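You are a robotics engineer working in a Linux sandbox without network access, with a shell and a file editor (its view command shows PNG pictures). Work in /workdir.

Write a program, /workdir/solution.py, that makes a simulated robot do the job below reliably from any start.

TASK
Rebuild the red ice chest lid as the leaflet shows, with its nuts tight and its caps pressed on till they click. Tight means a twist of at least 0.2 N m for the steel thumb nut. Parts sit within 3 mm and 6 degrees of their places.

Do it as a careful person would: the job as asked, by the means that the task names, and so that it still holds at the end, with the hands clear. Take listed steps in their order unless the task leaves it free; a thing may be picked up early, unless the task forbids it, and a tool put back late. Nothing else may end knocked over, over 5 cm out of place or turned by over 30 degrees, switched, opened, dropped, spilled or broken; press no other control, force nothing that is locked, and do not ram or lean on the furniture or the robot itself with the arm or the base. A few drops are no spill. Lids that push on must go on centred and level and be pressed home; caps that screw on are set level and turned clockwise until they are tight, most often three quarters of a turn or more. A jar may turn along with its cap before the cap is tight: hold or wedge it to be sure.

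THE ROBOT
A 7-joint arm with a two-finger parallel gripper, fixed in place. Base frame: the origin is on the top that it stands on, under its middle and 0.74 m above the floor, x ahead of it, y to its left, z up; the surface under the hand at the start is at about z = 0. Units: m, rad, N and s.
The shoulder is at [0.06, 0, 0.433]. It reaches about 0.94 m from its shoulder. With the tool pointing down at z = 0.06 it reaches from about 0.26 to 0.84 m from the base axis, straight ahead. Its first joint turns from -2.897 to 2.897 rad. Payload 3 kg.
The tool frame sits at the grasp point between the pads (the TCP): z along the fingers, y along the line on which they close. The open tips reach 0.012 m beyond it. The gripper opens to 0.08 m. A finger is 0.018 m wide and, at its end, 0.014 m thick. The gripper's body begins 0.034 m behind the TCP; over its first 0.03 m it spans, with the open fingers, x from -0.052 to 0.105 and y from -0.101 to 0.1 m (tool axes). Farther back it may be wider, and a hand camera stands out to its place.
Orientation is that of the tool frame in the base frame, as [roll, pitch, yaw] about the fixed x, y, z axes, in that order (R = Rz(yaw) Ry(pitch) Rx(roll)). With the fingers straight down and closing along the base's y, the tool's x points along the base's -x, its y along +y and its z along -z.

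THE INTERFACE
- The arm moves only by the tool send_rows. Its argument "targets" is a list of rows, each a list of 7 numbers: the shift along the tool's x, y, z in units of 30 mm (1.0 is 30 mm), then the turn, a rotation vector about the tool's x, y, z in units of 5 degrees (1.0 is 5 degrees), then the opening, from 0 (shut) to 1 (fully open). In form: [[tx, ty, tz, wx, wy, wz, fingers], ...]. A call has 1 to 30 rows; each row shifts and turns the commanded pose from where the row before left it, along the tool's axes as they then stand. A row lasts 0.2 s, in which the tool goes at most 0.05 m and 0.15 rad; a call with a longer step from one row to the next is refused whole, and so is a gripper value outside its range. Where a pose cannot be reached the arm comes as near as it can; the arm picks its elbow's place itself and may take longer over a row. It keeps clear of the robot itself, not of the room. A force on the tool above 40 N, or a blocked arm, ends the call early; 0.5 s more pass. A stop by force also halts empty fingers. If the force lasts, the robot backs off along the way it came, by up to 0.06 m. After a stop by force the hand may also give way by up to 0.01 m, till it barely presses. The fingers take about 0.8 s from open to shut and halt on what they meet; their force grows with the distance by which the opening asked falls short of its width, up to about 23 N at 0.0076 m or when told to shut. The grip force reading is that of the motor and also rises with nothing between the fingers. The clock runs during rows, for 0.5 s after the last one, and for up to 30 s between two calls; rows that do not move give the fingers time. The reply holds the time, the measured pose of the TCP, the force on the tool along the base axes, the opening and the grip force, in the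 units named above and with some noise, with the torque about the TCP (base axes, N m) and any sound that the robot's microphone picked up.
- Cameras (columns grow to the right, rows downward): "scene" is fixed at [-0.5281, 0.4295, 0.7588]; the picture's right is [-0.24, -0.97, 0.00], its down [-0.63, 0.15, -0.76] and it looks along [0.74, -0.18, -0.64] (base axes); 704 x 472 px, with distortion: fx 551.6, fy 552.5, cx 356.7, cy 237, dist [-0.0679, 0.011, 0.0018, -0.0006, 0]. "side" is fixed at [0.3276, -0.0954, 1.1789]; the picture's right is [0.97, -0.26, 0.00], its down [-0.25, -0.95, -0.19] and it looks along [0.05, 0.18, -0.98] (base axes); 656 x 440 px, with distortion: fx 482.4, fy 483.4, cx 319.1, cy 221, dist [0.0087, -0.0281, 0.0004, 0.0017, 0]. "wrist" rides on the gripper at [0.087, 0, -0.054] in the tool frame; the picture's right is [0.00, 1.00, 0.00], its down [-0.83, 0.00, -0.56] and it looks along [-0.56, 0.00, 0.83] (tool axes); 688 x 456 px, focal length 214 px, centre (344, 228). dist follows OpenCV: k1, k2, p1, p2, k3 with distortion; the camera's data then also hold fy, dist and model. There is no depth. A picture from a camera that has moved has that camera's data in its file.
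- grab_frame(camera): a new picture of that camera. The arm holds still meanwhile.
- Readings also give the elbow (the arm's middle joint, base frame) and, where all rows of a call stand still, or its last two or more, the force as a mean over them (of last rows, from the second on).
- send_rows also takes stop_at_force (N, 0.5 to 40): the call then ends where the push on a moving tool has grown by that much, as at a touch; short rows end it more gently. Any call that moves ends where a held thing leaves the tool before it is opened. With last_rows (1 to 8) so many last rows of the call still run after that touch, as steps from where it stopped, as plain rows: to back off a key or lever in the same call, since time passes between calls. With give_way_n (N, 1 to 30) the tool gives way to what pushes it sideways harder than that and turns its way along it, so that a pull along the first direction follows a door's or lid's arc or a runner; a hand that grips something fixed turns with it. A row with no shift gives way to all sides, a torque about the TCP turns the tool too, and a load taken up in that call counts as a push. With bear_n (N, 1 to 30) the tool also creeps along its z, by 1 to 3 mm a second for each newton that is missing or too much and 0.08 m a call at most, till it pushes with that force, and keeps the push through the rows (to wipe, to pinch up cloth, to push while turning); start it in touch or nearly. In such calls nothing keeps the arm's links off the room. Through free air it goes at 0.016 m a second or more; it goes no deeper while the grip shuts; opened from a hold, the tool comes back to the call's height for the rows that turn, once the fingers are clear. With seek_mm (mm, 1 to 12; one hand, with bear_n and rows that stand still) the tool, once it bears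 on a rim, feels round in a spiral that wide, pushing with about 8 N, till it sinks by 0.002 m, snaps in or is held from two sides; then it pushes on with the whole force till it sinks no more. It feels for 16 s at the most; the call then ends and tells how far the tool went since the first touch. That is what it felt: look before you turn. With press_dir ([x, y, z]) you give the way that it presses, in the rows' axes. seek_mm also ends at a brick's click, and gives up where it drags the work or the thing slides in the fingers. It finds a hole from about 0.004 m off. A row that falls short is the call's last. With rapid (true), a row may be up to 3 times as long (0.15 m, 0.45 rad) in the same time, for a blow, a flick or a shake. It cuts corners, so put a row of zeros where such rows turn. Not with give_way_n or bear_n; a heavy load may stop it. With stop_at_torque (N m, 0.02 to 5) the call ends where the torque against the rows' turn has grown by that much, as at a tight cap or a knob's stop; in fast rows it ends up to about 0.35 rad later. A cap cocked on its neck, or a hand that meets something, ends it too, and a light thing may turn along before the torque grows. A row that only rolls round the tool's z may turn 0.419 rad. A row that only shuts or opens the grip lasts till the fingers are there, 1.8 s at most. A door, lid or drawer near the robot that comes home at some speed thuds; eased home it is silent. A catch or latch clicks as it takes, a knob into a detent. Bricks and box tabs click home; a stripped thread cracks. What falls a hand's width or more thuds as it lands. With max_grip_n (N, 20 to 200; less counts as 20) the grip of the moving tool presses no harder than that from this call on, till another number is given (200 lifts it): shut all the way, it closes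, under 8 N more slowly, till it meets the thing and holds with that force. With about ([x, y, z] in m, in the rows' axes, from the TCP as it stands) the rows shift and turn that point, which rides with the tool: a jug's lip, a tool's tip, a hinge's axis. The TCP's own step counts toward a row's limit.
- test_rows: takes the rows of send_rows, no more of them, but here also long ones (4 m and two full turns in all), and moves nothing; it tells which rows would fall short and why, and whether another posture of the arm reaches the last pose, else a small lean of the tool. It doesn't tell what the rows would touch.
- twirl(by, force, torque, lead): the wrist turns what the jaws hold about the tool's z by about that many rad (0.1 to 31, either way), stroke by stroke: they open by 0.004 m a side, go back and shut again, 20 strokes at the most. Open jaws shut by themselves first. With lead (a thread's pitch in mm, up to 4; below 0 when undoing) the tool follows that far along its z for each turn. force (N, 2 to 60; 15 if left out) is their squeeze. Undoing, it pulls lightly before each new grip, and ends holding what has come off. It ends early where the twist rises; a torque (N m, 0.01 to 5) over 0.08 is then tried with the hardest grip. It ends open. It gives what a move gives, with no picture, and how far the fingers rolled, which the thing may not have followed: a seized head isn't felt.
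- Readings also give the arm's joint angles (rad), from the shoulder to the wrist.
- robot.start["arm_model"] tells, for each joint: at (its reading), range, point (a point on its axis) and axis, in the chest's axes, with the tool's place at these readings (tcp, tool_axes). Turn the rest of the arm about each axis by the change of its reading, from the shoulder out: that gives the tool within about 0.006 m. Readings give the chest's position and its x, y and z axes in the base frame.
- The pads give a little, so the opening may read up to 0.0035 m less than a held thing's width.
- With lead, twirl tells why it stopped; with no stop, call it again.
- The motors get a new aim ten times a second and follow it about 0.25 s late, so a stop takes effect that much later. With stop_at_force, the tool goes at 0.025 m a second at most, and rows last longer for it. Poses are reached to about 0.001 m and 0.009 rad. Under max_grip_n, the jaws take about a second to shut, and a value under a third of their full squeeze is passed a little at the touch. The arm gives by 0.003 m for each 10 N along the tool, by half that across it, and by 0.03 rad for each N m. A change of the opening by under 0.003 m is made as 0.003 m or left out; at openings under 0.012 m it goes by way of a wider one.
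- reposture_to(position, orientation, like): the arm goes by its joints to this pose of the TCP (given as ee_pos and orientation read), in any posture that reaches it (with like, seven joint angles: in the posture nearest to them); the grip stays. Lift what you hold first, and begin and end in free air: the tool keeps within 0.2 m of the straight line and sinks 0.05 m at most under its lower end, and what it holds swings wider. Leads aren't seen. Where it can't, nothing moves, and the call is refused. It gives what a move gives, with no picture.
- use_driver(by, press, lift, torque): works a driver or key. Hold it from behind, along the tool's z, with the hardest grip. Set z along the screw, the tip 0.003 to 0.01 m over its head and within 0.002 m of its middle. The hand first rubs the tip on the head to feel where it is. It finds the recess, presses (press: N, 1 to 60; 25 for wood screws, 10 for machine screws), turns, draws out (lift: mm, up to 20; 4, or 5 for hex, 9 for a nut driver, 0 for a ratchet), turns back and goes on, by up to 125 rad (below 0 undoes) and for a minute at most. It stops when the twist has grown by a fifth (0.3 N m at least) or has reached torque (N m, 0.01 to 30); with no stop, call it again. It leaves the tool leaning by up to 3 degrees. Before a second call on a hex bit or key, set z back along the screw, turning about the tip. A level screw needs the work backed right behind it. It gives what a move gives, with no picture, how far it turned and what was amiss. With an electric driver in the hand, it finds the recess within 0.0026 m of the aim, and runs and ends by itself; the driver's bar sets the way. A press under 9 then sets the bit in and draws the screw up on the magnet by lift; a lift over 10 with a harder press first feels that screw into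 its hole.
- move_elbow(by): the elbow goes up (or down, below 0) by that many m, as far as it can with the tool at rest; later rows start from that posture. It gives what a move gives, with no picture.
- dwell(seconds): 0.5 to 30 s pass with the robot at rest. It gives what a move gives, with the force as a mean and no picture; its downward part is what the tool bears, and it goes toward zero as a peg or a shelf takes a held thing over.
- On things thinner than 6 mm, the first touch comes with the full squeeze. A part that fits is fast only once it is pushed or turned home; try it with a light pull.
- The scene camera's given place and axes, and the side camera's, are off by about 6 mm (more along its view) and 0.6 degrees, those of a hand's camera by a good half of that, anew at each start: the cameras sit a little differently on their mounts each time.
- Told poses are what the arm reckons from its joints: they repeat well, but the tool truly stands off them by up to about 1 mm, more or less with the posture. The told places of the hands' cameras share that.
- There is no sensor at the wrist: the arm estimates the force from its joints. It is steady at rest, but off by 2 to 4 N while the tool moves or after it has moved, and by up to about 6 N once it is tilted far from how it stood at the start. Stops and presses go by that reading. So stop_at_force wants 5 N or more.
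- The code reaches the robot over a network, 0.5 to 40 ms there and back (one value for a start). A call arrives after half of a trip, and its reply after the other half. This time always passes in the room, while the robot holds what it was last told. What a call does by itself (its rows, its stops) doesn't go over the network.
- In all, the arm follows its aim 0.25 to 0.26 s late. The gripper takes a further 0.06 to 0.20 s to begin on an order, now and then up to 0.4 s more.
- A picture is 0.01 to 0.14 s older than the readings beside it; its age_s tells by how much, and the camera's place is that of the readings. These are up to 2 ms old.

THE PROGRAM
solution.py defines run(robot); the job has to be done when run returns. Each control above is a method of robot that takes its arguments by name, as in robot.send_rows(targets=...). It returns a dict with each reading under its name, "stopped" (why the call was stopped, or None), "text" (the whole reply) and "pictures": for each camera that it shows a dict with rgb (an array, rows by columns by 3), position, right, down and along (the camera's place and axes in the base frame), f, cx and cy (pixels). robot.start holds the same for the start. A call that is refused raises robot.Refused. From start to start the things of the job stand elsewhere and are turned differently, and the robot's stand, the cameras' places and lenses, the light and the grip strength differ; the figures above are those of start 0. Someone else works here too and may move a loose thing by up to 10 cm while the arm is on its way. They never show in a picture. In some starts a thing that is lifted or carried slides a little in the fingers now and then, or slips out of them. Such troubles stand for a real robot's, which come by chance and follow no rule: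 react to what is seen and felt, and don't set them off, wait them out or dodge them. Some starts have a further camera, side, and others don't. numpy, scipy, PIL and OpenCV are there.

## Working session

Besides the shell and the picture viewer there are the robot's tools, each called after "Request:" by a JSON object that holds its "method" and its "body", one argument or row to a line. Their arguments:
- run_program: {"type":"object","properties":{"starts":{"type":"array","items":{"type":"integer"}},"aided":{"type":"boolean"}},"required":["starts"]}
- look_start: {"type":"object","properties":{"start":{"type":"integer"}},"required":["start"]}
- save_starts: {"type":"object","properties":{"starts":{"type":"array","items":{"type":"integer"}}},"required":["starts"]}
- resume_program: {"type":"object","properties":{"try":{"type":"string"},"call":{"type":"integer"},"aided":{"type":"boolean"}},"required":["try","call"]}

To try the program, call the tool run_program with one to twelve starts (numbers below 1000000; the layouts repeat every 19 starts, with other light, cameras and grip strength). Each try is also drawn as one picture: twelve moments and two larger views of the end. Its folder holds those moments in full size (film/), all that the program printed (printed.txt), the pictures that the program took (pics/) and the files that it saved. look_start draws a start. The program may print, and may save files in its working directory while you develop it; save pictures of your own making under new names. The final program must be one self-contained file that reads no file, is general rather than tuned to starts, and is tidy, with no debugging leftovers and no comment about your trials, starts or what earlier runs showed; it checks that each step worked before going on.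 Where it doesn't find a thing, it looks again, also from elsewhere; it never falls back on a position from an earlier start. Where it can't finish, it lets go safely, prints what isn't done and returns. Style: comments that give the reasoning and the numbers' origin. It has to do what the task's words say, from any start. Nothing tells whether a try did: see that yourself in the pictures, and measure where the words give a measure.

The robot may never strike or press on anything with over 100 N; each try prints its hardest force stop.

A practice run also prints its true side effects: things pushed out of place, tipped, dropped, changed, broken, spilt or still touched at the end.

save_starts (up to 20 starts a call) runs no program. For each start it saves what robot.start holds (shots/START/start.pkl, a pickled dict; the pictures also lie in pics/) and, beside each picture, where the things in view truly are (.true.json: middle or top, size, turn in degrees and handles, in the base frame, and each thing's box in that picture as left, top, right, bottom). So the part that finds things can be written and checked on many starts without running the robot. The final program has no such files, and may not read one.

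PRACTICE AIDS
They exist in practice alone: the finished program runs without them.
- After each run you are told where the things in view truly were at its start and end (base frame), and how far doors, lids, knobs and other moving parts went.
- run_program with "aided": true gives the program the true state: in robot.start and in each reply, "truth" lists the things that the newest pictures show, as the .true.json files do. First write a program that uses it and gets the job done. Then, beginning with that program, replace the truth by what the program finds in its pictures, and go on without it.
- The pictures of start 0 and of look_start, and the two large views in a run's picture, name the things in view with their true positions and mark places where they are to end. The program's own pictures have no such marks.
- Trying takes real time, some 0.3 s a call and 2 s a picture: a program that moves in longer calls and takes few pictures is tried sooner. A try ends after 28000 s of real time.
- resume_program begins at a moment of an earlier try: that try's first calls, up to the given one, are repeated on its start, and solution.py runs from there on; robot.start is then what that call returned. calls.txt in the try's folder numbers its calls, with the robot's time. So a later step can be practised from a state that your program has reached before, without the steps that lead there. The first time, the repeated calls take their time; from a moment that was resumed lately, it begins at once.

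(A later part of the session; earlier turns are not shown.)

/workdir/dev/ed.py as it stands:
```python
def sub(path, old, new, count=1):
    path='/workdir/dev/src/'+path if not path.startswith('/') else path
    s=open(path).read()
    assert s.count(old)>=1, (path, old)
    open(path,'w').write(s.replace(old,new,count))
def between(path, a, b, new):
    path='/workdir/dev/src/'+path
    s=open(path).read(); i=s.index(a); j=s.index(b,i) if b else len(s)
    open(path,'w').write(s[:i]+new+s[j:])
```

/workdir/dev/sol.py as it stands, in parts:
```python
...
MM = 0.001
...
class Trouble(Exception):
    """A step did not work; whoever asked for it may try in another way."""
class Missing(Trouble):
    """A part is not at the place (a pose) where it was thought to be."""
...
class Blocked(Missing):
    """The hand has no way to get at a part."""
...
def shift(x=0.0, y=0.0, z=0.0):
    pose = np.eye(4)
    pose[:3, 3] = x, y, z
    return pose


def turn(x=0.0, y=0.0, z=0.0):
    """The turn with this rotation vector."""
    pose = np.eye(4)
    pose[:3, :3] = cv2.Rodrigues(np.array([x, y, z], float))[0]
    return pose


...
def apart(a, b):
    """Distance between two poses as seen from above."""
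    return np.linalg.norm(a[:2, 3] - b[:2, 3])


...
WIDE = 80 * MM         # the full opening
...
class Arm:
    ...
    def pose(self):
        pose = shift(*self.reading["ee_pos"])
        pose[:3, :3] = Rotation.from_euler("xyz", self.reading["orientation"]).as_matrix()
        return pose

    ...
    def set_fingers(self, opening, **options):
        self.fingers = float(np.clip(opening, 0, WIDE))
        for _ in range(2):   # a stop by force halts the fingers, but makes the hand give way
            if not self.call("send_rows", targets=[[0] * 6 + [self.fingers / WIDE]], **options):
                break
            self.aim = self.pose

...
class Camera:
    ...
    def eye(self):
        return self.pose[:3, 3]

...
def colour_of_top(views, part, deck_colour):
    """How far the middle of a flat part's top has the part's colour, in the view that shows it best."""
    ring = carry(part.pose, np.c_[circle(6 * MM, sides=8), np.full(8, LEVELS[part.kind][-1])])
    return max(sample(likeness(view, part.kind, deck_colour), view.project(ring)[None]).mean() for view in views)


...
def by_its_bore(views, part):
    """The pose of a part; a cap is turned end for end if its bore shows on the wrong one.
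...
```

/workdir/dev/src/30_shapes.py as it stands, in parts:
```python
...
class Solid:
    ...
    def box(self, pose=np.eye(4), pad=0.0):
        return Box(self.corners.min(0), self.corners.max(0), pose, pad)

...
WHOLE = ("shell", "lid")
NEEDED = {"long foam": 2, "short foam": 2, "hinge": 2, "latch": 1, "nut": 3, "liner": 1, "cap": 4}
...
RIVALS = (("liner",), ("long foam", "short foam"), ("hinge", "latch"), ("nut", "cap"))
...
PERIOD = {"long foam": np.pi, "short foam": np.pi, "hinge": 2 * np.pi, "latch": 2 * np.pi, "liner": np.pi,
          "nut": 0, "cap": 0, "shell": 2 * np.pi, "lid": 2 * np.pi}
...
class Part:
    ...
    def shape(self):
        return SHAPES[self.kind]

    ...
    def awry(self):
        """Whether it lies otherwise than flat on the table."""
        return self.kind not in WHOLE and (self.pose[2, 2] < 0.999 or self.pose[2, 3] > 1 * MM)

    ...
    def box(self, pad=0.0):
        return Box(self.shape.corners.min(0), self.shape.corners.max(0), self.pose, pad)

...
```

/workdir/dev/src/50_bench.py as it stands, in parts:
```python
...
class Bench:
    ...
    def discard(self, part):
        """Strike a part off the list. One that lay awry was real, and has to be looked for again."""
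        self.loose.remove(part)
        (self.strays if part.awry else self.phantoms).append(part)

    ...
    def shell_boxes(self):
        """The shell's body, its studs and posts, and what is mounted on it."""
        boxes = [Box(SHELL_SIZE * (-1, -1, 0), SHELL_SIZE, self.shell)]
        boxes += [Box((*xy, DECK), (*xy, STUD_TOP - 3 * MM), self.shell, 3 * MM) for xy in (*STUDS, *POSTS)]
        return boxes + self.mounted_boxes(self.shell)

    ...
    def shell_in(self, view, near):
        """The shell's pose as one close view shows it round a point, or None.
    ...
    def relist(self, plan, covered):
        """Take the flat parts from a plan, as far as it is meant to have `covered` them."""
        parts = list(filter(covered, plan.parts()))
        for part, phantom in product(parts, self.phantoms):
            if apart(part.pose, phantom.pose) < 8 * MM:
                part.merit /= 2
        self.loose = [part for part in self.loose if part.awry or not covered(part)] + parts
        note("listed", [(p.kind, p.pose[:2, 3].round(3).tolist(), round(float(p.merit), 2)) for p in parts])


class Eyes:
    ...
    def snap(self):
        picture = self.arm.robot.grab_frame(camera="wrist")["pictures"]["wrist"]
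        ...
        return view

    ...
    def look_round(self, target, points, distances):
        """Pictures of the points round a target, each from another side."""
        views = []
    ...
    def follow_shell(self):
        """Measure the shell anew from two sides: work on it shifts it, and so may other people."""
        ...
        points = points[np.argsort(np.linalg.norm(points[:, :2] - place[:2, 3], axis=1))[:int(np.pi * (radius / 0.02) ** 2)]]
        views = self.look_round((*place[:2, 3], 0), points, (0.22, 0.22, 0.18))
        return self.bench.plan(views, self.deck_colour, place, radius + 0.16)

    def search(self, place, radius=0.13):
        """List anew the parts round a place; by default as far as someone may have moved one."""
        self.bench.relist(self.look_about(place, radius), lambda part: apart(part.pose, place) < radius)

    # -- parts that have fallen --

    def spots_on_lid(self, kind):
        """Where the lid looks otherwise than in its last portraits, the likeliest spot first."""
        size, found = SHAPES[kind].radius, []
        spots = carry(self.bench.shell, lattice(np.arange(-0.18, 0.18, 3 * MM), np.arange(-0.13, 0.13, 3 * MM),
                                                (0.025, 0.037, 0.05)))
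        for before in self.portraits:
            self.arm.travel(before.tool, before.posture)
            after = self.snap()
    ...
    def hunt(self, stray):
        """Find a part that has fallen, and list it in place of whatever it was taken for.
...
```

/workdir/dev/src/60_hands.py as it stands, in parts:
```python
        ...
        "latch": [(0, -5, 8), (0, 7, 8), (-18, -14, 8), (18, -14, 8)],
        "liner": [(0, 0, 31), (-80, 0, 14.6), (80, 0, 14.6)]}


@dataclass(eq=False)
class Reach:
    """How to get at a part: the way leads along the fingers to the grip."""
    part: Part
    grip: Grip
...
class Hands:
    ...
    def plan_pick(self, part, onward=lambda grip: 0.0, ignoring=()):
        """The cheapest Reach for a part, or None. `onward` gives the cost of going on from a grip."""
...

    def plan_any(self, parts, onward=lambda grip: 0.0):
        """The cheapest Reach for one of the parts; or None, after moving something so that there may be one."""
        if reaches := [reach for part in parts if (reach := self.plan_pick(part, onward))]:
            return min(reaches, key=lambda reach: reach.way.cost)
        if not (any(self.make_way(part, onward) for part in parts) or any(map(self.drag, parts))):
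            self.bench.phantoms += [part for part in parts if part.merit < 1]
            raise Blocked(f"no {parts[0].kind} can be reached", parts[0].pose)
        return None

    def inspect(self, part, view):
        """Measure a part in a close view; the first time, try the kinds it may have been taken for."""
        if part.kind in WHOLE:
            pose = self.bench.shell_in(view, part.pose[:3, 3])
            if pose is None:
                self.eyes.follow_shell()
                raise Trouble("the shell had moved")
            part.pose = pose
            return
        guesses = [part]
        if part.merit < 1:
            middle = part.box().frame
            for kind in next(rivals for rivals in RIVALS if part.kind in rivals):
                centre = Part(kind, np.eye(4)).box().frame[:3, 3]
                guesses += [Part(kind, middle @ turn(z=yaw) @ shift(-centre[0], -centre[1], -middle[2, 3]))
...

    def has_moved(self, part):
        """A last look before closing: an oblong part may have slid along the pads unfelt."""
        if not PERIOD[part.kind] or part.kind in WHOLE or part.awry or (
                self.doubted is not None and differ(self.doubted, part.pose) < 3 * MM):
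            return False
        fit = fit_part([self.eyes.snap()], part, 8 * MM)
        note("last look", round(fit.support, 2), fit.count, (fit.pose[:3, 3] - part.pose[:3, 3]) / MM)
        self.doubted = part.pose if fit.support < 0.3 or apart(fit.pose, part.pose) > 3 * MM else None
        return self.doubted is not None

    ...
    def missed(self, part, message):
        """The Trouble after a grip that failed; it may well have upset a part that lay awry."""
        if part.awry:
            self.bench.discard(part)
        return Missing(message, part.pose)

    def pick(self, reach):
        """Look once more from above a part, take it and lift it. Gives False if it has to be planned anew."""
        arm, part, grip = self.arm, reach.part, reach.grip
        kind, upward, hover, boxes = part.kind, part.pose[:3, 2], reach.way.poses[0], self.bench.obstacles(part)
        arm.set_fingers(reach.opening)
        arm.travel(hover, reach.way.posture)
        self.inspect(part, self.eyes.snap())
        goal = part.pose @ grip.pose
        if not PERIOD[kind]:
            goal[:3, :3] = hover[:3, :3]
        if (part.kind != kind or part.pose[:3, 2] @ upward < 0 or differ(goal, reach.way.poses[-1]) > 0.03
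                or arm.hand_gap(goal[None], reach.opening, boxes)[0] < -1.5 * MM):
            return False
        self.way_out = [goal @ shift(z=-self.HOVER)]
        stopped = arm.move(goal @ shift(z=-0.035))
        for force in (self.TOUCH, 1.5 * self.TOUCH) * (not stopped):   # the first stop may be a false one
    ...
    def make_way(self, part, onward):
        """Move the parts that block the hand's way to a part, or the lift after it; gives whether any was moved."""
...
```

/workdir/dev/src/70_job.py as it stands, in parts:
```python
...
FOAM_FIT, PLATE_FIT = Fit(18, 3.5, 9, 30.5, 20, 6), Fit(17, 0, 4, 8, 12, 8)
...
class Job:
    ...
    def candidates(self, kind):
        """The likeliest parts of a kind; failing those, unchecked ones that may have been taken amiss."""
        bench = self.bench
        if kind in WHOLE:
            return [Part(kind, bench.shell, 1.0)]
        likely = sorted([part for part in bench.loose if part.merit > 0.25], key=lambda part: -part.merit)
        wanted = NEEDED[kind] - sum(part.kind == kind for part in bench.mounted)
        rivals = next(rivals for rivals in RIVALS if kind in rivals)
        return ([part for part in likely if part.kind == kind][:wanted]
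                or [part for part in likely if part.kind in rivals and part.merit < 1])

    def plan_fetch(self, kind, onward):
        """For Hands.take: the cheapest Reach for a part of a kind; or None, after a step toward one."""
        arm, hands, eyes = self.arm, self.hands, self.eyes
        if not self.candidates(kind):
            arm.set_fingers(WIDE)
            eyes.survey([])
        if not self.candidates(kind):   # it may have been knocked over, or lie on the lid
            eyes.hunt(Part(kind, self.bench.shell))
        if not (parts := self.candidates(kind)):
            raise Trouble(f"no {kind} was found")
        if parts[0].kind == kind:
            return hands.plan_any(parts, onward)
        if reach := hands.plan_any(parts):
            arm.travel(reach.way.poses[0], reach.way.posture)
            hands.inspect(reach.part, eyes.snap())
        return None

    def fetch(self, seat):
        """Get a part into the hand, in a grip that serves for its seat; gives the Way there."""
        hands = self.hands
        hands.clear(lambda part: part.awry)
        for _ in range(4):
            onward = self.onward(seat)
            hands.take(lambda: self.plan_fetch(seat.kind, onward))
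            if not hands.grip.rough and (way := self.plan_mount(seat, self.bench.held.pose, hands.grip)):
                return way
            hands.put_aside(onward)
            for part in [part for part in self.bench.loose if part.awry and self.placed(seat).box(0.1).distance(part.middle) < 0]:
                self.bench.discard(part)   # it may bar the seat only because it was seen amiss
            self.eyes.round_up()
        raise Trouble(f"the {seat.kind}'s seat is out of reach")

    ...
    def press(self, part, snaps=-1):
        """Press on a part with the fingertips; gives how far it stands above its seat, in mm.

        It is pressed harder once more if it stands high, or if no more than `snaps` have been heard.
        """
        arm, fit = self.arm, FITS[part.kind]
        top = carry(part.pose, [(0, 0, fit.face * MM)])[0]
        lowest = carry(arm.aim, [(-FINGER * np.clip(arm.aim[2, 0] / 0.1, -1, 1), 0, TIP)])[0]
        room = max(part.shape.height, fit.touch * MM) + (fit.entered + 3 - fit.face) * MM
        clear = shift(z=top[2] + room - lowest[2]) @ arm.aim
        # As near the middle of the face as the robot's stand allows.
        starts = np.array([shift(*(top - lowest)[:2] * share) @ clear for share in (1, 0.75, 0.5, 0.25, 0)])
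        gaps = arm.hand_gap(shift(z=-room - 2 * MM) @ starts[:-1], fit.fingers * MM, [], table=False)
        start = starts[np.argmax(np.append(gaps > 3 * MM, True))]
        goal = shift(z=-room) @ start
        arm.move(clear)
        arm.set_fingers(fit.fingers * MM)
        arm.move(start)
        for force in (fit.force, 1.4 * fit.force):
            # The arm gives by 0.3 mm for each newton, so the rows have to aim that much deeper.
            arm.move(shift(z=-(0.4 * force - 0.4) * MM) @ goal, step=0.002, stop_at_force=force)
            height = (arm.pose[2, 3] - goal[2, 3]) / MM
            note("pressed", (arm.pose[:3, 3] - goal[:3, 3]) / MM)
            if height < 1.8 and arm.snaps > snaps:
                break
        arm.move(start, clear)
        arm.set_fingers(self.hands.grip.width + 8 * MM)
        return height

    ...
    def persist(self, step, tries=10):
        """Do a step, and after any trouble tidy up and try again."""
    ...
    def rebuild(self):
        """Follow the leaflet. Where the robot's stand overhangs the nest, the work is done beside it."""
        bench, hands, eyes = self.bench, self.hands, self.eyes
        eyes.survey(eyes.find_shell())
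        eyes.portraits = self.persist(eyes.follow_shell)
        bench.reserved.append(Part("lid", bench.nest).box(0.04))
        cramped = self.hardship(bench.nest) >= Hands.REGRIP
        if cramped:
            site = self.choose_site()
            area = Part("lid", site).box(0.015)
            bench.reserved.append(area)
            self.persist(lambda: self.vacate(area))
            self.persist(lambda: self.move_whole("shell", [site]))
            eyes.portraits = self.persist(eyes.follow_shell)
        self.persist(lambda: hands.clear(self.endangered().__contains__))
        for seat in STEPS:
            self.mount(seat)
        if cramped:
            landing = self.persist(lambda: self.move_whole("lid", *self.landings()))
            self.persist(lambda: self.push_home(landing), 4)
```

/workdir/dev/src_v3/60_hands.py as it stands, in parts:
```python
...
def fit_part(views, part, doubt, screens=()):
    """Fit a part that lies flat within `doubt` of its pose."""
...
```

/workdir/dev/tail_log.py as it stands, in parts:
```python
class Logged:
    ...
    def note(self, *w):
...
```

```bash
cd /workdir/dev; python3 - <<'EOF'
from ed import *
# identify / check / take_stock in Eyes
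between('60_hands.py','    def plan_any(','    def has_moved(','''    def plan_any(self, parts, onward=lambda grip: 0.0):
        """The cheapest Reach for one of the parts; or None, after a look or a move so that there may be one."""
        if reaches := [reach for part in parts if (reach := self.plan_pick(part, onward))]:
            return min(reaches, key=lambda reach: reach.way.cost)
        if unchecked := [part for part in parts if part.merit < 1]:
            self.eyes.check(unchecked)
        elif not (any(self.make_way(part, onward) for part in parts) or any(map(self.drag, parts))):
            raise Blocked(f"no {parts[0].kind} can be reached", parts[0].pose)
        return None

    def inspect(self, part):
        """Measure a part from where the hand hovers over it."""
        view = self.eyes.snap()
        if part.kind not in WHOLE:
            if not self.eyes.identify(part, [view]):
                raise Missing(f"the {part.kind} is not where it was seen", part.pose)
        elif (pose := self.bench.shell_in(view, part.pose[:3, 3])) is not None:
            part.pose = pose
        else:
            self.eyes.follow_shell()
            raise Trouble("the shell had moved")

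''')
sub('60_hands.py','''        self.inspect(part, self.eyes.snap())
        goal =''','''        self.inspect(part)
        goal =''')
sub('60_hands.py','''        self.inspect(part, self.eyes.snap())
        if differ''','''        self.inspect(part)
        if differ''')
sub('60_hands.py','''        """The Trouble after a grip that failed; it may well have upset a part that lay awry."""
        if part.awry:
            self.bench.discard(part)
''','''        """The Trouble after a grip that failed: the part was seen amiss, or has been upset."""
        part.merit = DOUBTED
        if part.awry:
            self.bench.discard(part)
''')
sub('60_hands.py','''        "liner": [(0, 0, 31), (-80, 0, 14.6), (80, 0, 14.6)]}''','''        "liner": [(0, 0, 31), (-80, 0, 14.6), (80, 0, 14.6)], "nut": [(0, 0, 18)], "cap": [(0, 0, 17)]}''')
sub('30_shapes.py','''

@dataclass(eq=False)
class Part:''','''DOUBTED = 0.9   # the merit of a part that has to be checked once more


@dataclass(eq=False)
class Part:''')
sub('50_bench.py','''                part.merit /= 2
''','''                part.merit /= 2
        checked = [part for part in self.loose if part.merit == 1 and not part.awry and covered(part)]
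        parts = [next((old for old in checked if np.linalg.norm(old.middle - part.middle) < 5 * MM), part) for part in parts]
''')
sub('50_bench.py','''    # -- parts that have fallen --
''','''    def identify(self, part, views):
        """Measure a part in close views, or strike it off the list; gives whether it is there.

        The first time, the kinds that it may have been taken for are tried too.
        """
        guesses = [part]
        if part.merit < 1:
            middle = part.box().frame
            for kind in rivals_of(part.kind):
                centre = Part(kind, np.eye(4)).box().frame[:3, 3]
                guesses += [Part(kind, middle @ turn(z=yaw) @ shift(-centre[0], -centre[1], -middle[2, 3]))
                            for yaw in ((0, np.pi) if PERIOD[kind] > np.pi else (0,)) if yaw or kind != part.kind]
        fits = [fit_part(views, guess, (4 if part.awry else 8) * MM, self.bench.shell_boxes()) for guess in guesses]
        fit, guess = max(zip(fits, guesses), key=lambda pair: pair[0].support + 0.06 * (pair[1] is part))
        found = Part(guess.kind, fit.pose)
        note("inspect", [(g.kind, round(f.support, 2), f.count) for g, f in zip(guesses, fits)], (fit.pose[:3, 3] - part.pose[:3, 3]) / MM)
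        # Real parts have 0.6 of their edges and 0.75 of their colour; knots in the wood 0.5 and 0.25.
        if fit.count < 15 or (fit.support < 0.3 if part.awry else
                              min(fit.support, colour_of_top(views, found, self.deck_colour)) < 0.45):
            self.bench.discard(part)
            return False
        part.kind, part.pose, part.merit = found.kind, by_its_bore(views, found), 1.0
        return True

    def check(self, parts):
        """Look closely, from two sides, at parts that have been seen only from afar."""
        self.arm.set_fingers(WIDE)
        for part in parts:
            self.identify(part, self.look_round(part.middle, part.middle[None], (0.11 + 0.7 * part.shape.radius,) * 2))

    def take_stock(self):
        """Check the doubtful parts, and search for any that the leaflet's count lacks."""
        self.check([part for part in self.bench.loose if part.merit < 0.55])
        for rivals in RIVALS:
            listed = [part.kind for part in self.bench.loose if part.kind in rivals]
            if len(listed) < sum(NEEDED[kind] for kind in rivals):
                self.hunt(Part(max(rivals, key=lambda kind: NEEDED[kind] - listed.count(kind)), self.bench.shell))

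    # -- parts that have fallen --
''')
sub('30_shapes.py','''@dataclass(eq=False)
class Part:''','''def rivals_of(kind):
    return next(rivals for rivals in RIVALS if kind in rivals)


@dataclass(eq=False)
class Part:''')
sub('70_job.py','''        rivals = next(rivals for rivals in RIVALS if kind in rivals)
        return ([part for part in likely if part.kind == kind][:wanted]
                or [part for part in likely if part.kind in rivals and part.merit < 1])''','''        return ([part for part in likely if part.kind == kind][:wanted]
                or [part for part in likely if part.kind in rivals_of(kind) and part.merit < 1])''')
between('70_job.py','''        if not (parts := self.candidates(kind)):
            raise''','    def fetch(','''        if not (parts := self.candidates(kind)):
            for part in self.bench.loose:
                part.merit = part.merit if part.awry else min(part.merit, DOUBTED)
            raise Trouble(f"no {kind} was found")
        if parts[0].kind == kind:
            return hands.plan_any(parts, onward)
        eyes.check(parts[-1:])
        return None

''')
sub('70_job.py','''        goal = shift(z=-room) @ start
''','''        if fit is PLATE_FIT and apart(start, starts[0]) > 2.5 * MM:
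            return 0.0   # a fingertip would land on the stud; the plate's nut will bring it down
        goal = shift(z=-room) @ start
''')
sub('70_job.py','''        bench.reserved.append(Part("lid", bench.nest).box(0.04))
''','''        self.persist(eyes.take_stock)
        bench.reserved.append(Part("lid", bench.nest).box(0.04))
''')
EOF
cd /workdir; bash dev/build.sh dev/tail_log.py dev/tail_run.py; for s in 97 113 111 104 95 108 112; do echo == $s; grep -n "##\|can be reached" runs/025_start$s/log.txt | cut -c1-200; done; cat dev/ln.sh
```

```text
== 97
270:##  no hinge can be reached; trying again
940:##  the cap is not where it was seen; trying again
== 113
100:##  the long foam stands 7 mm off its seat; trying again
== 111
202:##  the long foam is not where it was seen; trying again
412:##  the latch stands 9 mm off its seat; trying again
1110:##  a move with the cap was stopped: out of reach; trying again
== 104
69:##  a move with the nut was stopped: out of reach; trying again
440:##  the latch stands 9 mm off its seat; trying again
== 95
71:##  the fingers did not get down to the long foam; trying again
231:##  the long foam is not where it was seen; trying again
403:##  the latch stands 9 mm off its seat; trying again
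== 108
68:##  the fingers did not get down to the long foam; trying again
== 112
368:##  the nut slipped out of the fingers; trying again
#!/bin/bash
# ln.sh run from to : shows lines from..to of a log
sed -n "$2,$3p" /workdir/runs/$1/log.txt | python3 -c "
import sys,re
for l in sys.stdin:
    l=re.sub(r'-?\d+\.\d{5,}(e-\d+)?', lambda m: '%.3f'%float(m.group()), l.rstrip())
    l=l.replace(\"the commanded pose now lies on the row's line, as far along as the tool got\",'').replace('the force on the tool changed by as much as was asked','FORCE').replace('the commanded pose is now the measured one','').replace('send_rows','rows').replace('reposture_to','repo').replace(', ',',').replace('-0.0,','0,').replace('0.0,','0,')
    print(l[:${4:-230}])
"
```

```bash
cd /workdir; bash dev/ln.sh 025_start97 255 290 200; echo ======; bash dev/ln.sh 025_start113 68 122 200
```

```text
173 t250 rows [0,0,0,0,0,0,12.0,1] -> [0.4351,0.0456,0.0625] F [-0.33,3.32,0.45] T [-0.14,-0.08,0.02] op 0.0121 0.1
174 t251 rows [1.6,0,0,0,0,0,12.0,1] -> [0.434,0.0445,0.0625] F [-0.8,3.3,0.4] T [-0.14,-0.08,0.05] op 0.0121 0.1
175 t253 rows [0,0,18.8,0,0,0,12.0,10] 8 -> [0.4341,0.0436,0.0463] F [0.3,3.0,3.3] T [-0.09,0.05,0.22] op 0.0121 0.1 <<stopped in row 10: FORCE; >>
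# pressed [ 0.57 -0.37  0.3 ]
176 t254 rows [-1.6,0,-15.7,0,0,0,12.0,2] -> [0.4345,0.0452,0.0613] F [1.3,1.8,1.8] T [-0.1,0.18,0.14] op 0.0121 0.0
177 t255 rows [0,0,0,0,0,0,58.0,1] -> [0.4347,0.0452,0.0614] F [1.8,2.11,2.09] T [-0.13,0.19,0.09] op 0.058 0.0
178 t256 rows [-0.1,0.5,-27.4,0,0,-0.1,58.0,2] -> [0.4346,0.0453,0.089] F [1.2,3.4,0.1] T [-0.11,0.21,0.08] op 0.058 0.1
179 t257 rows [0,0,0,0,0,0,80,1] -> [0.4347,0.0453,0.089] F [1.01,3.46,0.2] T [-0.15,0.23,0.06] op 0.0799 0.2
180 t259 repo [0.425,-0.079,0.155] -> [0.424,-0.0791,0.1547] F [0.1,2.6,0.4] T [-0.11,0.09,0.22] op 0.0799 0.1 q [-0.21,0.19,0,2.79,0.01,0.16,-0.74]
181 grab_frame pic 40
182 t261 repo [0.368,-0.193,0.119] -> [0.3675,-0.1934,0.1188] F [-1.4,0.8,-0.4] T [-0.04,0.05,0.02] op 0.0799 0.1 q [-0.68,0.39,-0.07,2.56,1.16,0.78,0.26]
183 grab_frame pic 41
# follow 0.91 234 [-0.05 -0.23] 0.004
# verify hinge 0.69 278 [0.41 0.92] 0.043
# ===== hinge cpu 36
##  no hinge can be reached; trying again
184 t263 rows [0,0,0,0,0,0,80,1] -> [0.3675,-0.1933,0.1188] F [-1.45,0.81,-0.34] T [-0.05,0.08,0.0] op 0.0799 0.1
185 t265 repo [0.624,-0.183,0.083] -> [0.6239,-0.1827,0.0834] F [0.3,1.3,-0.5] T [0.06,0.12,0.25] op 0.0799 0.0 q [-0.62,0.83,0.19,1.84,0.77,0.78,0.81]
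186 t267 repo [0.823,-0.141,0.093] -> [0.8233,-0.1409,0.0927] F [-1.0,2.3,-0.6] T [-0.23,0.17,0.07] op 0.0799 0.1 q [-0.57,1.27,0.45,1.12,0.38,0.76,1.37]
187 grab_frame pic 42
188 t272 repo [0.846,-0.103,0.148] -> [0.846,-0.1026,0.1478] F [0.8,2.3,-2.5] T [0.01,0.25,0.1] op 0.0799 0.0 q [-0.32,1.14,0.22,1.06,0.17,0.86,-1.39]
189 grab_frame pic 43
190 t277 repo [0.771,-0.089,0.123] -> [0.7709,-0.0888,0.1229] F [0.3,2.1,-0.2] T [-0.01,0.2,0.04] op 0.0799 0.1 q [-0.14,0.88,0.01,1.64,1.49,0.39,1.12]
191 t278 repo [0.771,-0.089,0.093] -> [0.7716,-0.0889,0.093] F [0.3,1.5,0.2] T [-0.09,0.19,0.19] op 0.0799 0.0 q [-0.15,0.95,0.03,1.59,1.52,0.38,1.07]
192 grab_frame pic 44
# listed [('hinge',[0.898,-0.018],0.39)]
193 t282 rows [0,0,0,0,0,0,0,1] -> [0.7714,-0.089,0.0928] F [0.38,1.58,0.32] T [-0.08,0.21,0.2] op 0.0 21.9
194 t289 repo [0.824,-0.128,0.113] -> [0.8251,-0.1285,0.1133] F [2.4,2.1,1.8] T [-0.16,0.54,0.12] op 0.0 22.5 q [-0.69,1.19,0.56,1.48,-0.55,0.13,-2.39]
195 t290 repo [0.864,-0.059,0.093] -> [0.8647,-0.0588,0.093] F [0.9,1.3,1.4] T [-0.09,0.35,0.21] op 0.0 22.0 q [-0.49,1.3,0.51,1.27,-0.52,0.16,-2.3]
196 grab_frame pic 45
# inspect [('hinge',0.83,173),('hinge',0.46,96),('latch',0.36,75),('latch',0.69,134)] [-1.33 -0.75  0.  ]
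197 t291 rows [0.8,-0.8,40.9,0,0,0,0,2] -> [0.8879,-0.052,0.0597] F [2.1,1.5,0.2] T [-0.07,0.33,0.18] op 0.0 22.4
198 t293 rows [0,0,30,0,0,0,0,2] 8 -> [0.9041,-0.0466,0.0352] F [-0.1,1.6,0.6] T [-0.22,0.25,0.19] op 0.0 22.0
199 t294 rows [-1.6,3.1,4.9,0,0,0,0,4] -> [0.9045,-0.0468,0.0304] F [-1.0,0.7,2.7] T [-0.07,0.08,0.3] op 0.0 21.7
200 t298 rows [29.7,75.9,-38.1,0,0,0,0,18] 15 -> [0.8597,-0.1254,0.0303] F [2.4,2.3,3.1] T [-0.15,0.39,0.27] op 0.0 22.0
201 t300 rows [0,0,-75.0,0,0,0,0,5] -> [0.8184,-0.1379,0.0908] F [2.4,1.0,1.0] T [-0.09,0.42,0.14] op 0.0 21.8
======
42 t85 rows [-0.7,-1.4,40,0,0,2.1,55.0,2] -> [0.4124,-0.3636,0.0639] F [0.8,0.5,-0.7] T [-0.08,0.21,0.11] op 0.055 0.1
43 t87 rows [0,0,35.0,0,0,0,55.0,2] 6 -> [0.412,-0.3634,0.029] F [0.1,-0.6,0.9] T [-0.09,0.02,0.43] op 0.055 0.1
44 grab_frame pic 16
# last look 1.0 86 [ 0.46 -0.67  0.  ]
45 t89 rows [0,0,0,0,0,0,0,1] 22 -> [0.4119,-0.3627,0.03] F [-0.13,-0.47,1.99] T [-0.17,0.03,0.38] op 0.0268 13.8
46 t90 rows [0,0,-50,0,0,0,0,3] -> [0.412,-0.3632,0.0789] F [-0.2,1.4,-2.0] T [-0.15,-0.08,0.08] op 0.0252 17.8
47 t94 rows [205.1,-13.3,-12.2,0.2,-0.3,-114.7,0,20] -> [0.2779,-0.1712,0.0923] F [1.5,1.2,0.5] T [-0.1,0.02,0.05] op 0.0252 18.1
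48 t96 repo [0.278,-0.171,0.091] -> [0.2782,-0.1709,0.0919] F [0.7,2.1,0.6] T [-0.24,0.02,0.11] op 0.0252 18.2 q [-0.46,0.43,-0.34,2.94,-0.6,-0.25,-0.19]
49 t96 repo [0.278,-0.171,0.091] -> [0.2777,-0.1704,0.0915] F [0.8,1.9,1.2] T [-0.17,0.02,0.08] op 0.0252 18.1 q [-0.54,0.41,-0.22,2.96,-0.38,-0.24,-0.37]
50 t98 repo [0.278,-0.171,0.091] -> [0.2779,-0.1704,0.0914] F [0.1,2.0,-0.2] T [-0.15,-0.07,0.05] op 0.0252 18.3 q [-0.64,0.4,-0.03,2.98,-0.04,-0.24,-0.64]
51 grab_frame pic 17
# shell 0.95 145 [ 0.98 -0.38  0.38  0.86] [0.18 0.11 0.1  1.55]
52 t99 rows [-1.0,-0.4,31.5,0,0,0,0,3] -> [0.278,-0.1708,0.06] F [0.6,0.7,-0.1] T [-0.04,0.21,0.22] op 0.0252 18.1
53 t101 rows [0,0,18.5,0,0,0,0,7] 6 -> [0.279,-0.1709,0.0435] F [3.1,1.7,3.8] T [-0.35,0.33,0.38] op 0.025 18.2
# down [0.37 0.25 2.  ]
54 t101 rows [0,0,-2.0,0,0,0,0,1] -> [0.279,-0.1709,0.0437] F [0.4,1.6,0.8] T [-0.25,0.12,0.32] op 0.025 18.1
55 t102 rows [0,0,2.0,0,0,0,0,1] 10 -> [0.279,-0.1711,0.0432] F [3.1,2.7,3.5] T [-0.26,0.26,0.23] op 0.0252 17.7
# down [0.37 0.05 1.7 ]
# down [0.37 0.05 1.7 ]
# down [0.37 0.05 1.7 ]
56 t103 rows [0,0,-1.2,0,0,0,0,1] -> [0.279,-0.1713,0.0435] F [1.8,1.5,1.1] T [-0.3,0.16,0.18] op 0.0252 18.5
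57 t104 rows [0,0,0,0,0,0,47.0,1] -> [0.2789,-0.1714,0.0434] F [1.31,1.4,0.65] T [-0.18,0.16,0.16] op 0.0472 0.0
58 t104 rows [0,0,-19.8,0,0,0,47.0,1] -> [0.2785,-0.1708,0.0629] F [1.2,1.5,-2.2] T [-0.31,0.19,-0.18] op 0.0472 0.1
59 t106 rows [0,0,0,0,0,0,20,1] -> [0.2788,-0.1706,0.0627] F [1.23,1.31,-1.84] T [-0.21,0.23,-0.08] op 0.021 0.2
60 t106 rows [19.7,0,0,0,0,0,20,1] -> [0.2585,-0.1714,0.0632] F [1.3,0.6,-0.1] T [0.18,0.17,0.08] op 0.021 0.1
61 t108 rows [0,0,14.0,0,0,0,20,7] 6 -> [0.2582,-0.1711,0.0599] F [1.0,0,1.8] T [0.19,0.04,0.1] op 0.021 0.0 <<stopped in row 4: FORCE; >>
# pressed [-0.69  0.24  9.4 ]
62 t109 rows [0,0,12.4,0,0,0,20,7] 8.4 -> [0.2582,-0.1713,0.0576] F [-0.7,0.8,7.2] T [0.16,0.05,0.16] op 0.0212 0.3 <<stopped in row 5: FORCE; >>
# pressed [-0.69  0.04  7.1 ]
63 t110 rows [-19.7,0,-4.9,0,0,0,20,2] -> [0.2787,-0.1701,0.0627] F [-0.9,-1.0,-0.6] T [-0.04,-0.13,-0.04] op 0.021 0.1
64 t111 rows [0,0,0,0,0,0,49.0,1] -> [0.279,-0.1705,0.0626] F [-1.0,-0.87,-0.52] T [-0.04,-0.12,0.01] op 0.049 0.0
65 t112 rows [1.0,0.4,-29.0,0,0,0,49.0,2] -> [0.2771,-0.1702,0.0912] F [1.2,0.5,-0.6] T [-0.05,0.08,-0.05] op 0.049 0.1
##  the long foam stands 7 mm off its seat; trying again
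66 t113 rows [0,0,0,0,0,0,80,1] -> [0.2774,-0.1707,0.0909] F [0.86,1.13,-0.57] T [-0.14,0.08,-0.05] op 0.08 0.0
67 t114 rows [0,0,0,0,0,0,80,1] -> [0.2774,-0.1707,0.0909] F [0.86,1.31,-0.57] T [-0.16,0.09,-0.06] op 0.08 0.0
68 t116 repo [0.398,-0.26,0.11] -> [0.3976,-0.26,0.1098] F [0.6,2.6,-1.1] T [-0.38,0.32,0.27] op 0.08 0.0 q [-0.3,0.61,-0.23,2.16,-0.23,1.01,-0.34]
69 grab_frame pic 18
70 t118 repo [0.257,-0.266,0.108] -> [0.2567,-0.2654,0.108] F [3.4,2.0,-0.9] T [-0.22,0.43,0.4] op 0.08 0.0 q [-0.92,0.44,-0.14,2.5,0.64,0.86,-0.15]
71 t120 repo [0.116,-0.26,0.118] -> [0.115,-0.2601,0.1183] F [2.2,1.4,1.3] T [0.13,0.33,0.29] op 0.08 0.1 q [-1.49,0.27,-0.11,2.84,1.52,0.73,0.04]
72 grab_frame pic 19
# change [ 0.25 -0.18  0.04] 0.7
73 t123 repo [0.29,-0.253,0.099] -> [0.2903,-0.2529,0.0992] F [-1.2,-1.8,-1.4] T [-0.18,0.04,0.01] op 0.08 0.0 q [-0.9,0.39,0.05,2.62,0.1,0.48,0.1]
74 grab_frame pic 20
75 t126 repo [0.323,-0.13,0.099] -> [0.3227,-0.1302,0.0986] F [1.6,0.8,0.0] T [-0.09,0.21,-0.02] op 0.08 0.0 q [0.15,0.38,-0.49,2.82,-0.39,0.23,-0.46]
76 grab_frame pic 21
77 t128 repo [0.24,-0.202,0.096] -> [0.2403,-0.2024,0.0966] F [1.6,0.9,-0.3] T [-0.14,0.26,0.03] op 0.08 0.0 q [-0.49,0.34,-0.22,2.84,0.58,0.28,-0.24]
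78 t130 repo [0.167,-0.221,0.099] -> [0.1677,-0.2207,0.0993] F [3.3,0.7,-0.6] T [-0.07,0.23,0.31] op 0.08 0.0 q [-1.12,0.31,0.05,2.85,1.6,0.33,-0.06]
79 grab_frame pic 22
# studied long foam [ 255.3  -171.68   31.05] 0.74 tilt 12.653
# pick long foam at [-88.35  -6.64  16.17] cost 2.9 price 1.0 lean 1 rough awry
80 t142 rows [0,0,0,0,0,0,55.0,1] -> [0.1677,-0.2206,0.099] F [3.32,0.72,-0.57] T [-0.09,0.25,0.31] op 0.055 0.1
81 t144 repo [0.241,-0.173,0.115] -> [0.2411,-0.173,0.115] F [-0.9,1.1,-1.0] T [-0.25,-0.03,0.07] op 0.055 0.0 q [-0.5,0.32,0.07,2.83,1.78,-0.01,0.92]
82 grab_frame pic 23
# inspect [('long foam',1.0,80)] [0.14 0.63 0.  ]
83 t145 rows [0.1,-0.5,40,0,0,-0.5,55.0,2] -> [0.2407,-0.1714,0.0752] F [0.5,1.5,0.0] T [-0.14,0.12,0.12] op 0.055 0.0
```

```bash
cd /workdir; bash dev/ln.sh 025_start104 54 78 260; echo =====;  bash dev/ln.sh 025_start111 1098 1116 260; echo =====; bash dev/ln.sh 025_start108 56 84 220; echo ====; bash dev/ln.sh 025_start95 60 74 220
```

```text
# hardship nut 2.3
# hardship liner 1.0
# hardship cap 2.2
# hardship cap 0.6
# hardship cap 0.1
# hardship cap 0.1
# pick nut at [ -50. -170.    0.] cost 5.7 price 2.5 lean 43
37 t80 rows [0,0,0,0,0,0,38.0,1] -> [0.243,0.3185,0.1484] F [2.21,-0.76,-2.02] T [0.12,0.29,-0.23] op 0.0376 0.1
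38 t85 repo [0.214,0.1,0.076] -> [0.2142,0.0997,0.0766] F [3.0,-1.6,-2.1] T [0.2,0.34,-0.17] op 0.0376 0.1 q [0.26,0.47,0.15,2.79,0.18,0.63,0.07]
39 grab_frame pic 14
# inspect [('nut',0.86,76),('cap',0.52,26)] [ 0.51 -0.41  0.  ]
40 t86 rows [-0.3,-0.5,39.7,0,0,0,38.0,2] -> [0.188,0.0947,0.0469] F [2.8,-2.5,-1.6] T [0.25,0.26,-0.28] op 0.0376 0.1
41 t88 rows [0,0,35.0,0,0,0,38.0,2] 6 -> [0.1636,0.0904,0.0215] F [3.3,-1.8,-1.3] T [0.24,0.4,-0.24] op 0.0376 0.1
42 t89 rows [0,0,0,0,0,0,0,1] 200 -> [0.1637,0.0904,0.0215] F [3.26,-1.79,-1.49] T [0.25,0.42,-0.25] op 0.0238 37.8
43 t90 rows [5.3,-6.8,-63.4,0,0,0,0,6] -> [0.1631,0.0904,0.0296] F [2.2,-1.5,-3.2] T [0.25,0.36,-0.13] op 0.0238 38.0 <<out of reach,approached as far as the arm can: row 1 (row 1: the arm would meet the robot's body; short by 0.005 m and 0.0 rad)>>
##  a move with the nut was stopped: out of reach; trying again
44 t90 rows [0,0,0,0,0,0,0,1] 200 -> [0.1632,0.0904,0.0294] F [2.32,-1.54,-3.13] T [0.23,0.37,-0.12] op 0.0238 37.3
45 t94 rows [-43.9,-13.6,-68.9,0,0,0,0,6] -> [0.244,0.0913,0.0511] F [1.7,-1.7,-3.0] T [0.14,0.24,-0.24] op 0.0238 38.0
46 t97 rows [-67.2,-50.1,-93.2,0,0,0,0,8] -> [0.3638,0.06,0.0725] F [1.9,-0.9,-3.4] T [0,0.24,-0.27] op 0.0238 38.1
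47 t98 rows [-24.0,0,25.5,0,0,0,0,2] -> [0.3635,0.0605,0.0376] F [2.5,-2.0,-3.0] T [0.11,0.19,-0.27] op 0.0238 37.8
48 t99 rows [-11.0,0,11.7,0,0,0,0,6] 6 -> [0.3637,0.0606,0.022] F [1.7,-2.6,-2.9] T [0.41,0.21,-0.29] op 0.0238 38.6
49 t100 rows [0.8,0,-0.9,0,0,0,0,1] -> [0.3638,0.0607,0.0226] F [1.7,-2.7,-3.2] T [0.4,0.21,-0.3] op 0.0238 37.5
50 t101 rows [0,0,0,0,0,0,30,1] -> [0.3637,0.0607,0.0226] F [1.79,-2.63,-2.85] T [0.39,0.21,-0.3] op 0.0298 0.2
51 t102 rows [34.2,0,-36.4,0,0,0,30,3] -> [0.3631,0.0604,0.0728] F [2.2,-2.7,-4.2] T [0.44,0.44,-0.25] op 0.0298 0.1
52 t104 rows [0,0,0,0,0,0,80,1] -> [0.3631,0.0604,0.0726] F [2.25,-2.75,-4.09] T [0.45,0.4,-0.25] op 0.08 0.0
=====
# inspect [('cap',1.0,24),('nut',0.42,25)] [ 1.27 -0.44  0.  ]
831 t1259 rows [-0.5,-1.2,39.7,0,0,0,31.5,2] -> [0.425,0.3014,0.0538] F [0.9,3.2,1.4] T [-0.17,0.12,0.01] op 0.0318 0.0
832 t1261 rows [0,0,35.0,0,0,0,31.5,2] 6 -> [0.4121,0.289,0.024] F [0,2.6,0.9] T [-0.01,-0.01,0.06] op 0.0318 0.1
833 t1262 rows [0,0,0,0,0,0,0,1] 200 -> [0.4121,0.2889,0.024] F [-0.08,2.52,1.1] T [0,-0.01,0.06] op 0.0166 39.2
834 t1264 rows [25.0,0,-43.3,0,0,0,0,3] -> [0.4116,0.289,0.0734] F [1.2,1.4,-1.9] T [-0.09,0.27,-0.13] op 0.0166 39.5
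835 t1271 rows [188.5,322.9,37.2,21.9,0.1,-37.9,0,22] -> [0.0615,0.2655,0.1362] F [2.9,3.1,-0.3] T [-0.06,0.33,-0.37] op 0.0166 39.2
836 t1272 repo [0.061,0.266,0.137] -> [0.0607,0.2655,0.1368] F [2.1,2.6,-0.2] T [-0.08,0.13,-0.28] op 0.0166 38.8 q [1.5,0.21,0.06,2.76,0,0.7,0.02]
837 t1273 rows [-15.0,0,26.0,0,0,0,0,2] -> [0.0618,0.2663,0.1065] F [1.4,2.9,2.2] T [0.09,0.1,-0.21] op 0.0166 38.6
838 t1275 rows [27.5,-20.9,20.5,0,0,0,0,4] 15 -> [0.0807,0.2322,0.1025] F [0.1,4.0,0.4] T [-0.14,-0.03,-0.17] op 0.0166 39.0
839 grab_frame pic 88
# shell 1.0 18 [ 0.04 -0.73  0.   -0.56] [0.77 1.27 0.42 6.  ]
840 t1276 rows [-15.4,-0.1,28.1,0,0,0,0,3] -> [0.0803,0.2321,0.0963] F [1.7,1.0,1.6] T [0.3,0.12,-0.28] op 0.0166 38.8 <<out of reach,approached as far as the arm can: row 1 (row 1: the arm would meet the robot's body; short by 0.004 m and 0.0 rad)>>
##  a move with the cap was stopped: out of reach; trying again
841 t1277 rows [0,0,0,0,0,0,0,1] 200 -> [0.0803,0.2322,0.0964] F [1.61,1.03,1.59] T [0.3,0.11,-0.28] op 0.0166 38.4
842 t1277 rows [-23.4,20.2,-25.8,0.1,-0.1,-0.1,0,5] -> [0.0803,0.2322,0.0964] F [1.6,1.1,1.5] T [0.29,0.1,-0.28] op 0.0166 38.5 <<out of reach,approached as far as the arm can: row 1 (row 1: the arm would meet the robot's body; short by 0.007 m and 0.0 rad)>>
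843 t1283 rows [-169.1,61.8,-71.6,8.2,0,-14.1,0,12] -> [0.0006,0.4049,0.0734] F [2.1,2.0,-1.5] T [0.07,0.23,-0.32] op 0.0166 38.9
844 t1284 rows [-17.5,0,30.3,0,0,0,0,2] -> [0.001,0.4058,0.0391] F [2.2,2.3,0.2] T [-0.01,0.14,-0.35] op 0.0166 39.0
845 t1286 rows [-8.0,0,13.9,0,0,0,0,6] 6 -> [0.001,0.4056,0.0239] F [2.1,2.0,1.4] T [0.14,0.07,-0.33] op 0.0166 39.2 <<stopped in row 6: FORCE; >>
846 t1286 rows [0.6,0,-1.0,0,0,0,0,1] -> [0.0009,0.4053,0.0249] F [1.9,2.2,0.9] T [0.12,0.02,-0.37] op 0.0166 38.9
=====
# hardship cap 0.4
# hardship cap 0.1
# hardship cap 0.1
# ===== long foam cpu 24
# pick long foam at [-20. 173.   0.] cost 3.0 price 1.8 lean 0
36 t75 rows [0,0,0,0,0,0,71.0,1] -> [0.3679,-0.1936,0.1185] F [-0.92,0.46,-2.17] T [0,-0.32,0.1] op 0.071 0.0
37 t78 repo [0.551,0.044,0.104] -> [0.5515,0.0447,0.1039] F [-0.5,-1.8,0.6] T [0.18,-0.23,0.07] op 0.071 0.0 q [0.12,0.53,-0.02,2.36,0.02,0.25,1.13]
38 grab_frame pic 15
# inspect [('long foam',1.0,96),('short foam',0.76,59)] [ 0.69 -0.58  0.  ]
39 t79 rows [-1.2,1.2,40,0,0,-2.6,71.0,2] -> [0.5523,0.0433,0.064] F [-2.2,-2.2,0.5] T [0.14,-0.31,0.16] op 0.071 0.0
40 t80 rows [0,0,35.0,0,0,0,71.0,2] 6 -> [0.5529,0.0442,0.0415] F [-1.3,-1.4,-0.7] T [0.23,-0.14,0.07] op 0.071 0.1 <<stopped in row 2: FORCE; >>
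41 t82 rows [0,0,12.5,0,0,0,71.0,1] 9.0 -> [0.5532,0.0438,0.0387] F [-2.5,-2.1,0.8] T [0.29,-0.38,0.1] op 0.071 0.2 <<stopped in row 1: FORCE; >>
##  the fingers did not get down to the long foam; trying again
42 t83 rows [0,0,-65.3,0,0,0,71.0,4] -> [0.5524,0.0435,0.1037] F [-1.9,-1.5,1.2] T [0.13,-0.33,0.06] op 0.071 0.1
43 t84 rows [0,0,0,0,0,0,80,1] -> [0.5525,0.0435,0.1037] F [-1.87,-1.54,1.39] T [0.14,-0.31,0.07] op 0.08 0.1
44 t87 repo [0.572,0.078,0.136] -> [0.5717,0.0782,0.1363] F [-2.2,-1.4,0.3] T [0.13,-0.29,-0.03] op 0.08 0.0 q [0.27,0.57,-0.09,2.06,-0.09,0.84,-0.27]
45 grab_frame pic 16
46 t90 repo [0.497,-0.023,0.136] -> [0.498,-0.0236,0.1365] F [-1.0,-1.8,-0.6] T [0.09,-0.18,0.24] op 0.08 0.0 q [0,0.37,-0.02,2.5,1.29,0.32,0.83]
47 grab_frame pic 17
48 t94 repo [0.526,0.079,0.136] -> [0.5255,0.0787,0.1361] F [-0.9,-0.5,-0.6] T [0.1,-0.12,0.13] op 0.08 0.1 q [0.84,0.53,-0.63,2.57,-0.34,-0.12,-1.96]
49 grab_frame pic 18
# listed [('short foam',[0.463,0.126],0.88),('long foam',[0.575,0.052],0.84),('long foam',[0.609,0.013],0.49)]
# pick long foam at [112. 175.   0.] cost 3.4 price 2.3 lean 0
50 t100 rows [0,0,0,0,0,0,80,1] -> [0.5257,0.0786,0.1363] F [-0.96,-0.49,-0.57] T [0.1,-0.15,0.13] op 0.08 0.0
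51 t105 repo [0.638,-0.052,0.104] -> [0.6379,-0.0521,0.104] F [-3.0,-2.6,-1.5] T [0.19,-0.36,0.22] op 0.08 0.0 q [-0.08,0.67,-0.01,2.05,0.01,0.42,0.96]
52 grab_frame pic 19
# inspect [('long foam',0.98,94),('short foam',0.67,52)] [-0.47  1.64  0.  ]
53 t106 rows [1.0,1.2,40,0,0,-2.2,80,2] -> [0.639,-0.0504,0.0636] F [-1.2,-1.0,-0.3] T [0.12,-0.16,0.18] op 0.08 0.0
54 t108 rows [0,0,35.0,0,0,0,80,2] 6 -> [0.6387,-0.0507,0.0288] F [-1.9,-0.3,1.5] T [-0.02,-0.25,0.24] op 0.08 0.1
====
# hardship cap 0.1
# hardship cap 0.1
# ===== long foam cpu 25
# pick long foam at [-26. 171.   0.] cost 3.7 price 2.3 lean 0
39 t81 rows [0,0,0,0,0,0,80,1] -> [0.2442,0.3197,0.1477] F [2.17,-0.18,-1.81] T [-0.19,0.29,0.0] op 0.08 0.0
40 t84 repo [0.203,0.413,0.104] -> [0.2026,0.414,0.1045] F [1.7,-0.2,-1.1] T [-0.04,0.16,0.02] op 0.08 0.0 q [1.26,0.46,-0.01,2.54,0.04,0.14,-1.8]
41 grab_frame pic 16
# inspect [('long foam',0.94,90),('short foam',0.71,55)] [0.33 0.26 0.  ]
42 t85 rows [-0.3,0.4,40,0,0,2.1,80,2] -> [0.2029,0.413,0.0639] F [-0.6,-0.4,-0.4] T [0.03,-0.13,0.17] op 0.08 0.1
43 t87 rows [0,0,35.0,0,0,0,80,2] 6 -> [0.2029,0.4132,0.0385] F [-0.8,0.1,0.2] T [-0.05,-0.03,-0.05] op 0.08 0.1 <<stopped in row 2: FORCE; >>
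44 t88 rows [0,0,9.5,0,0,0,80,1] 9.0 -> [0.203,0.4132,0.0384] F [0,0.4,1.4] T [-0.25,0.04,0.0] op 0.08 0.1 <<stopped in row 1: FORCE; >>
##  the fingers did not get down to the long foam; trying again
45 t89 rows [0,0,-65.6,0,0,0,80,4] -> [0.2026,0.4125,0.1037] F [-0.5,1.3,-0.8] T [-0.24,-0.09,-0.02] op 0.08 0.0
46 t90 rows [0,0,0,0,0,0,80,1] -> [0.2025,0.4127,0.1038] F [-0.47,1.33,-0.62] T [-0.24,-0.09,-0.02] op 0.08 0.1
47 t93 repo [0.186,0.459,0.137] -> [0.1863,0.4586,0.1365] F [1.2,-0.9,0.0] T [0.04,0.2,0.08] op 0.08 0.1 q [1.36,0.49,-0.04,2.2,-0.09,0.78,-0.17]
```

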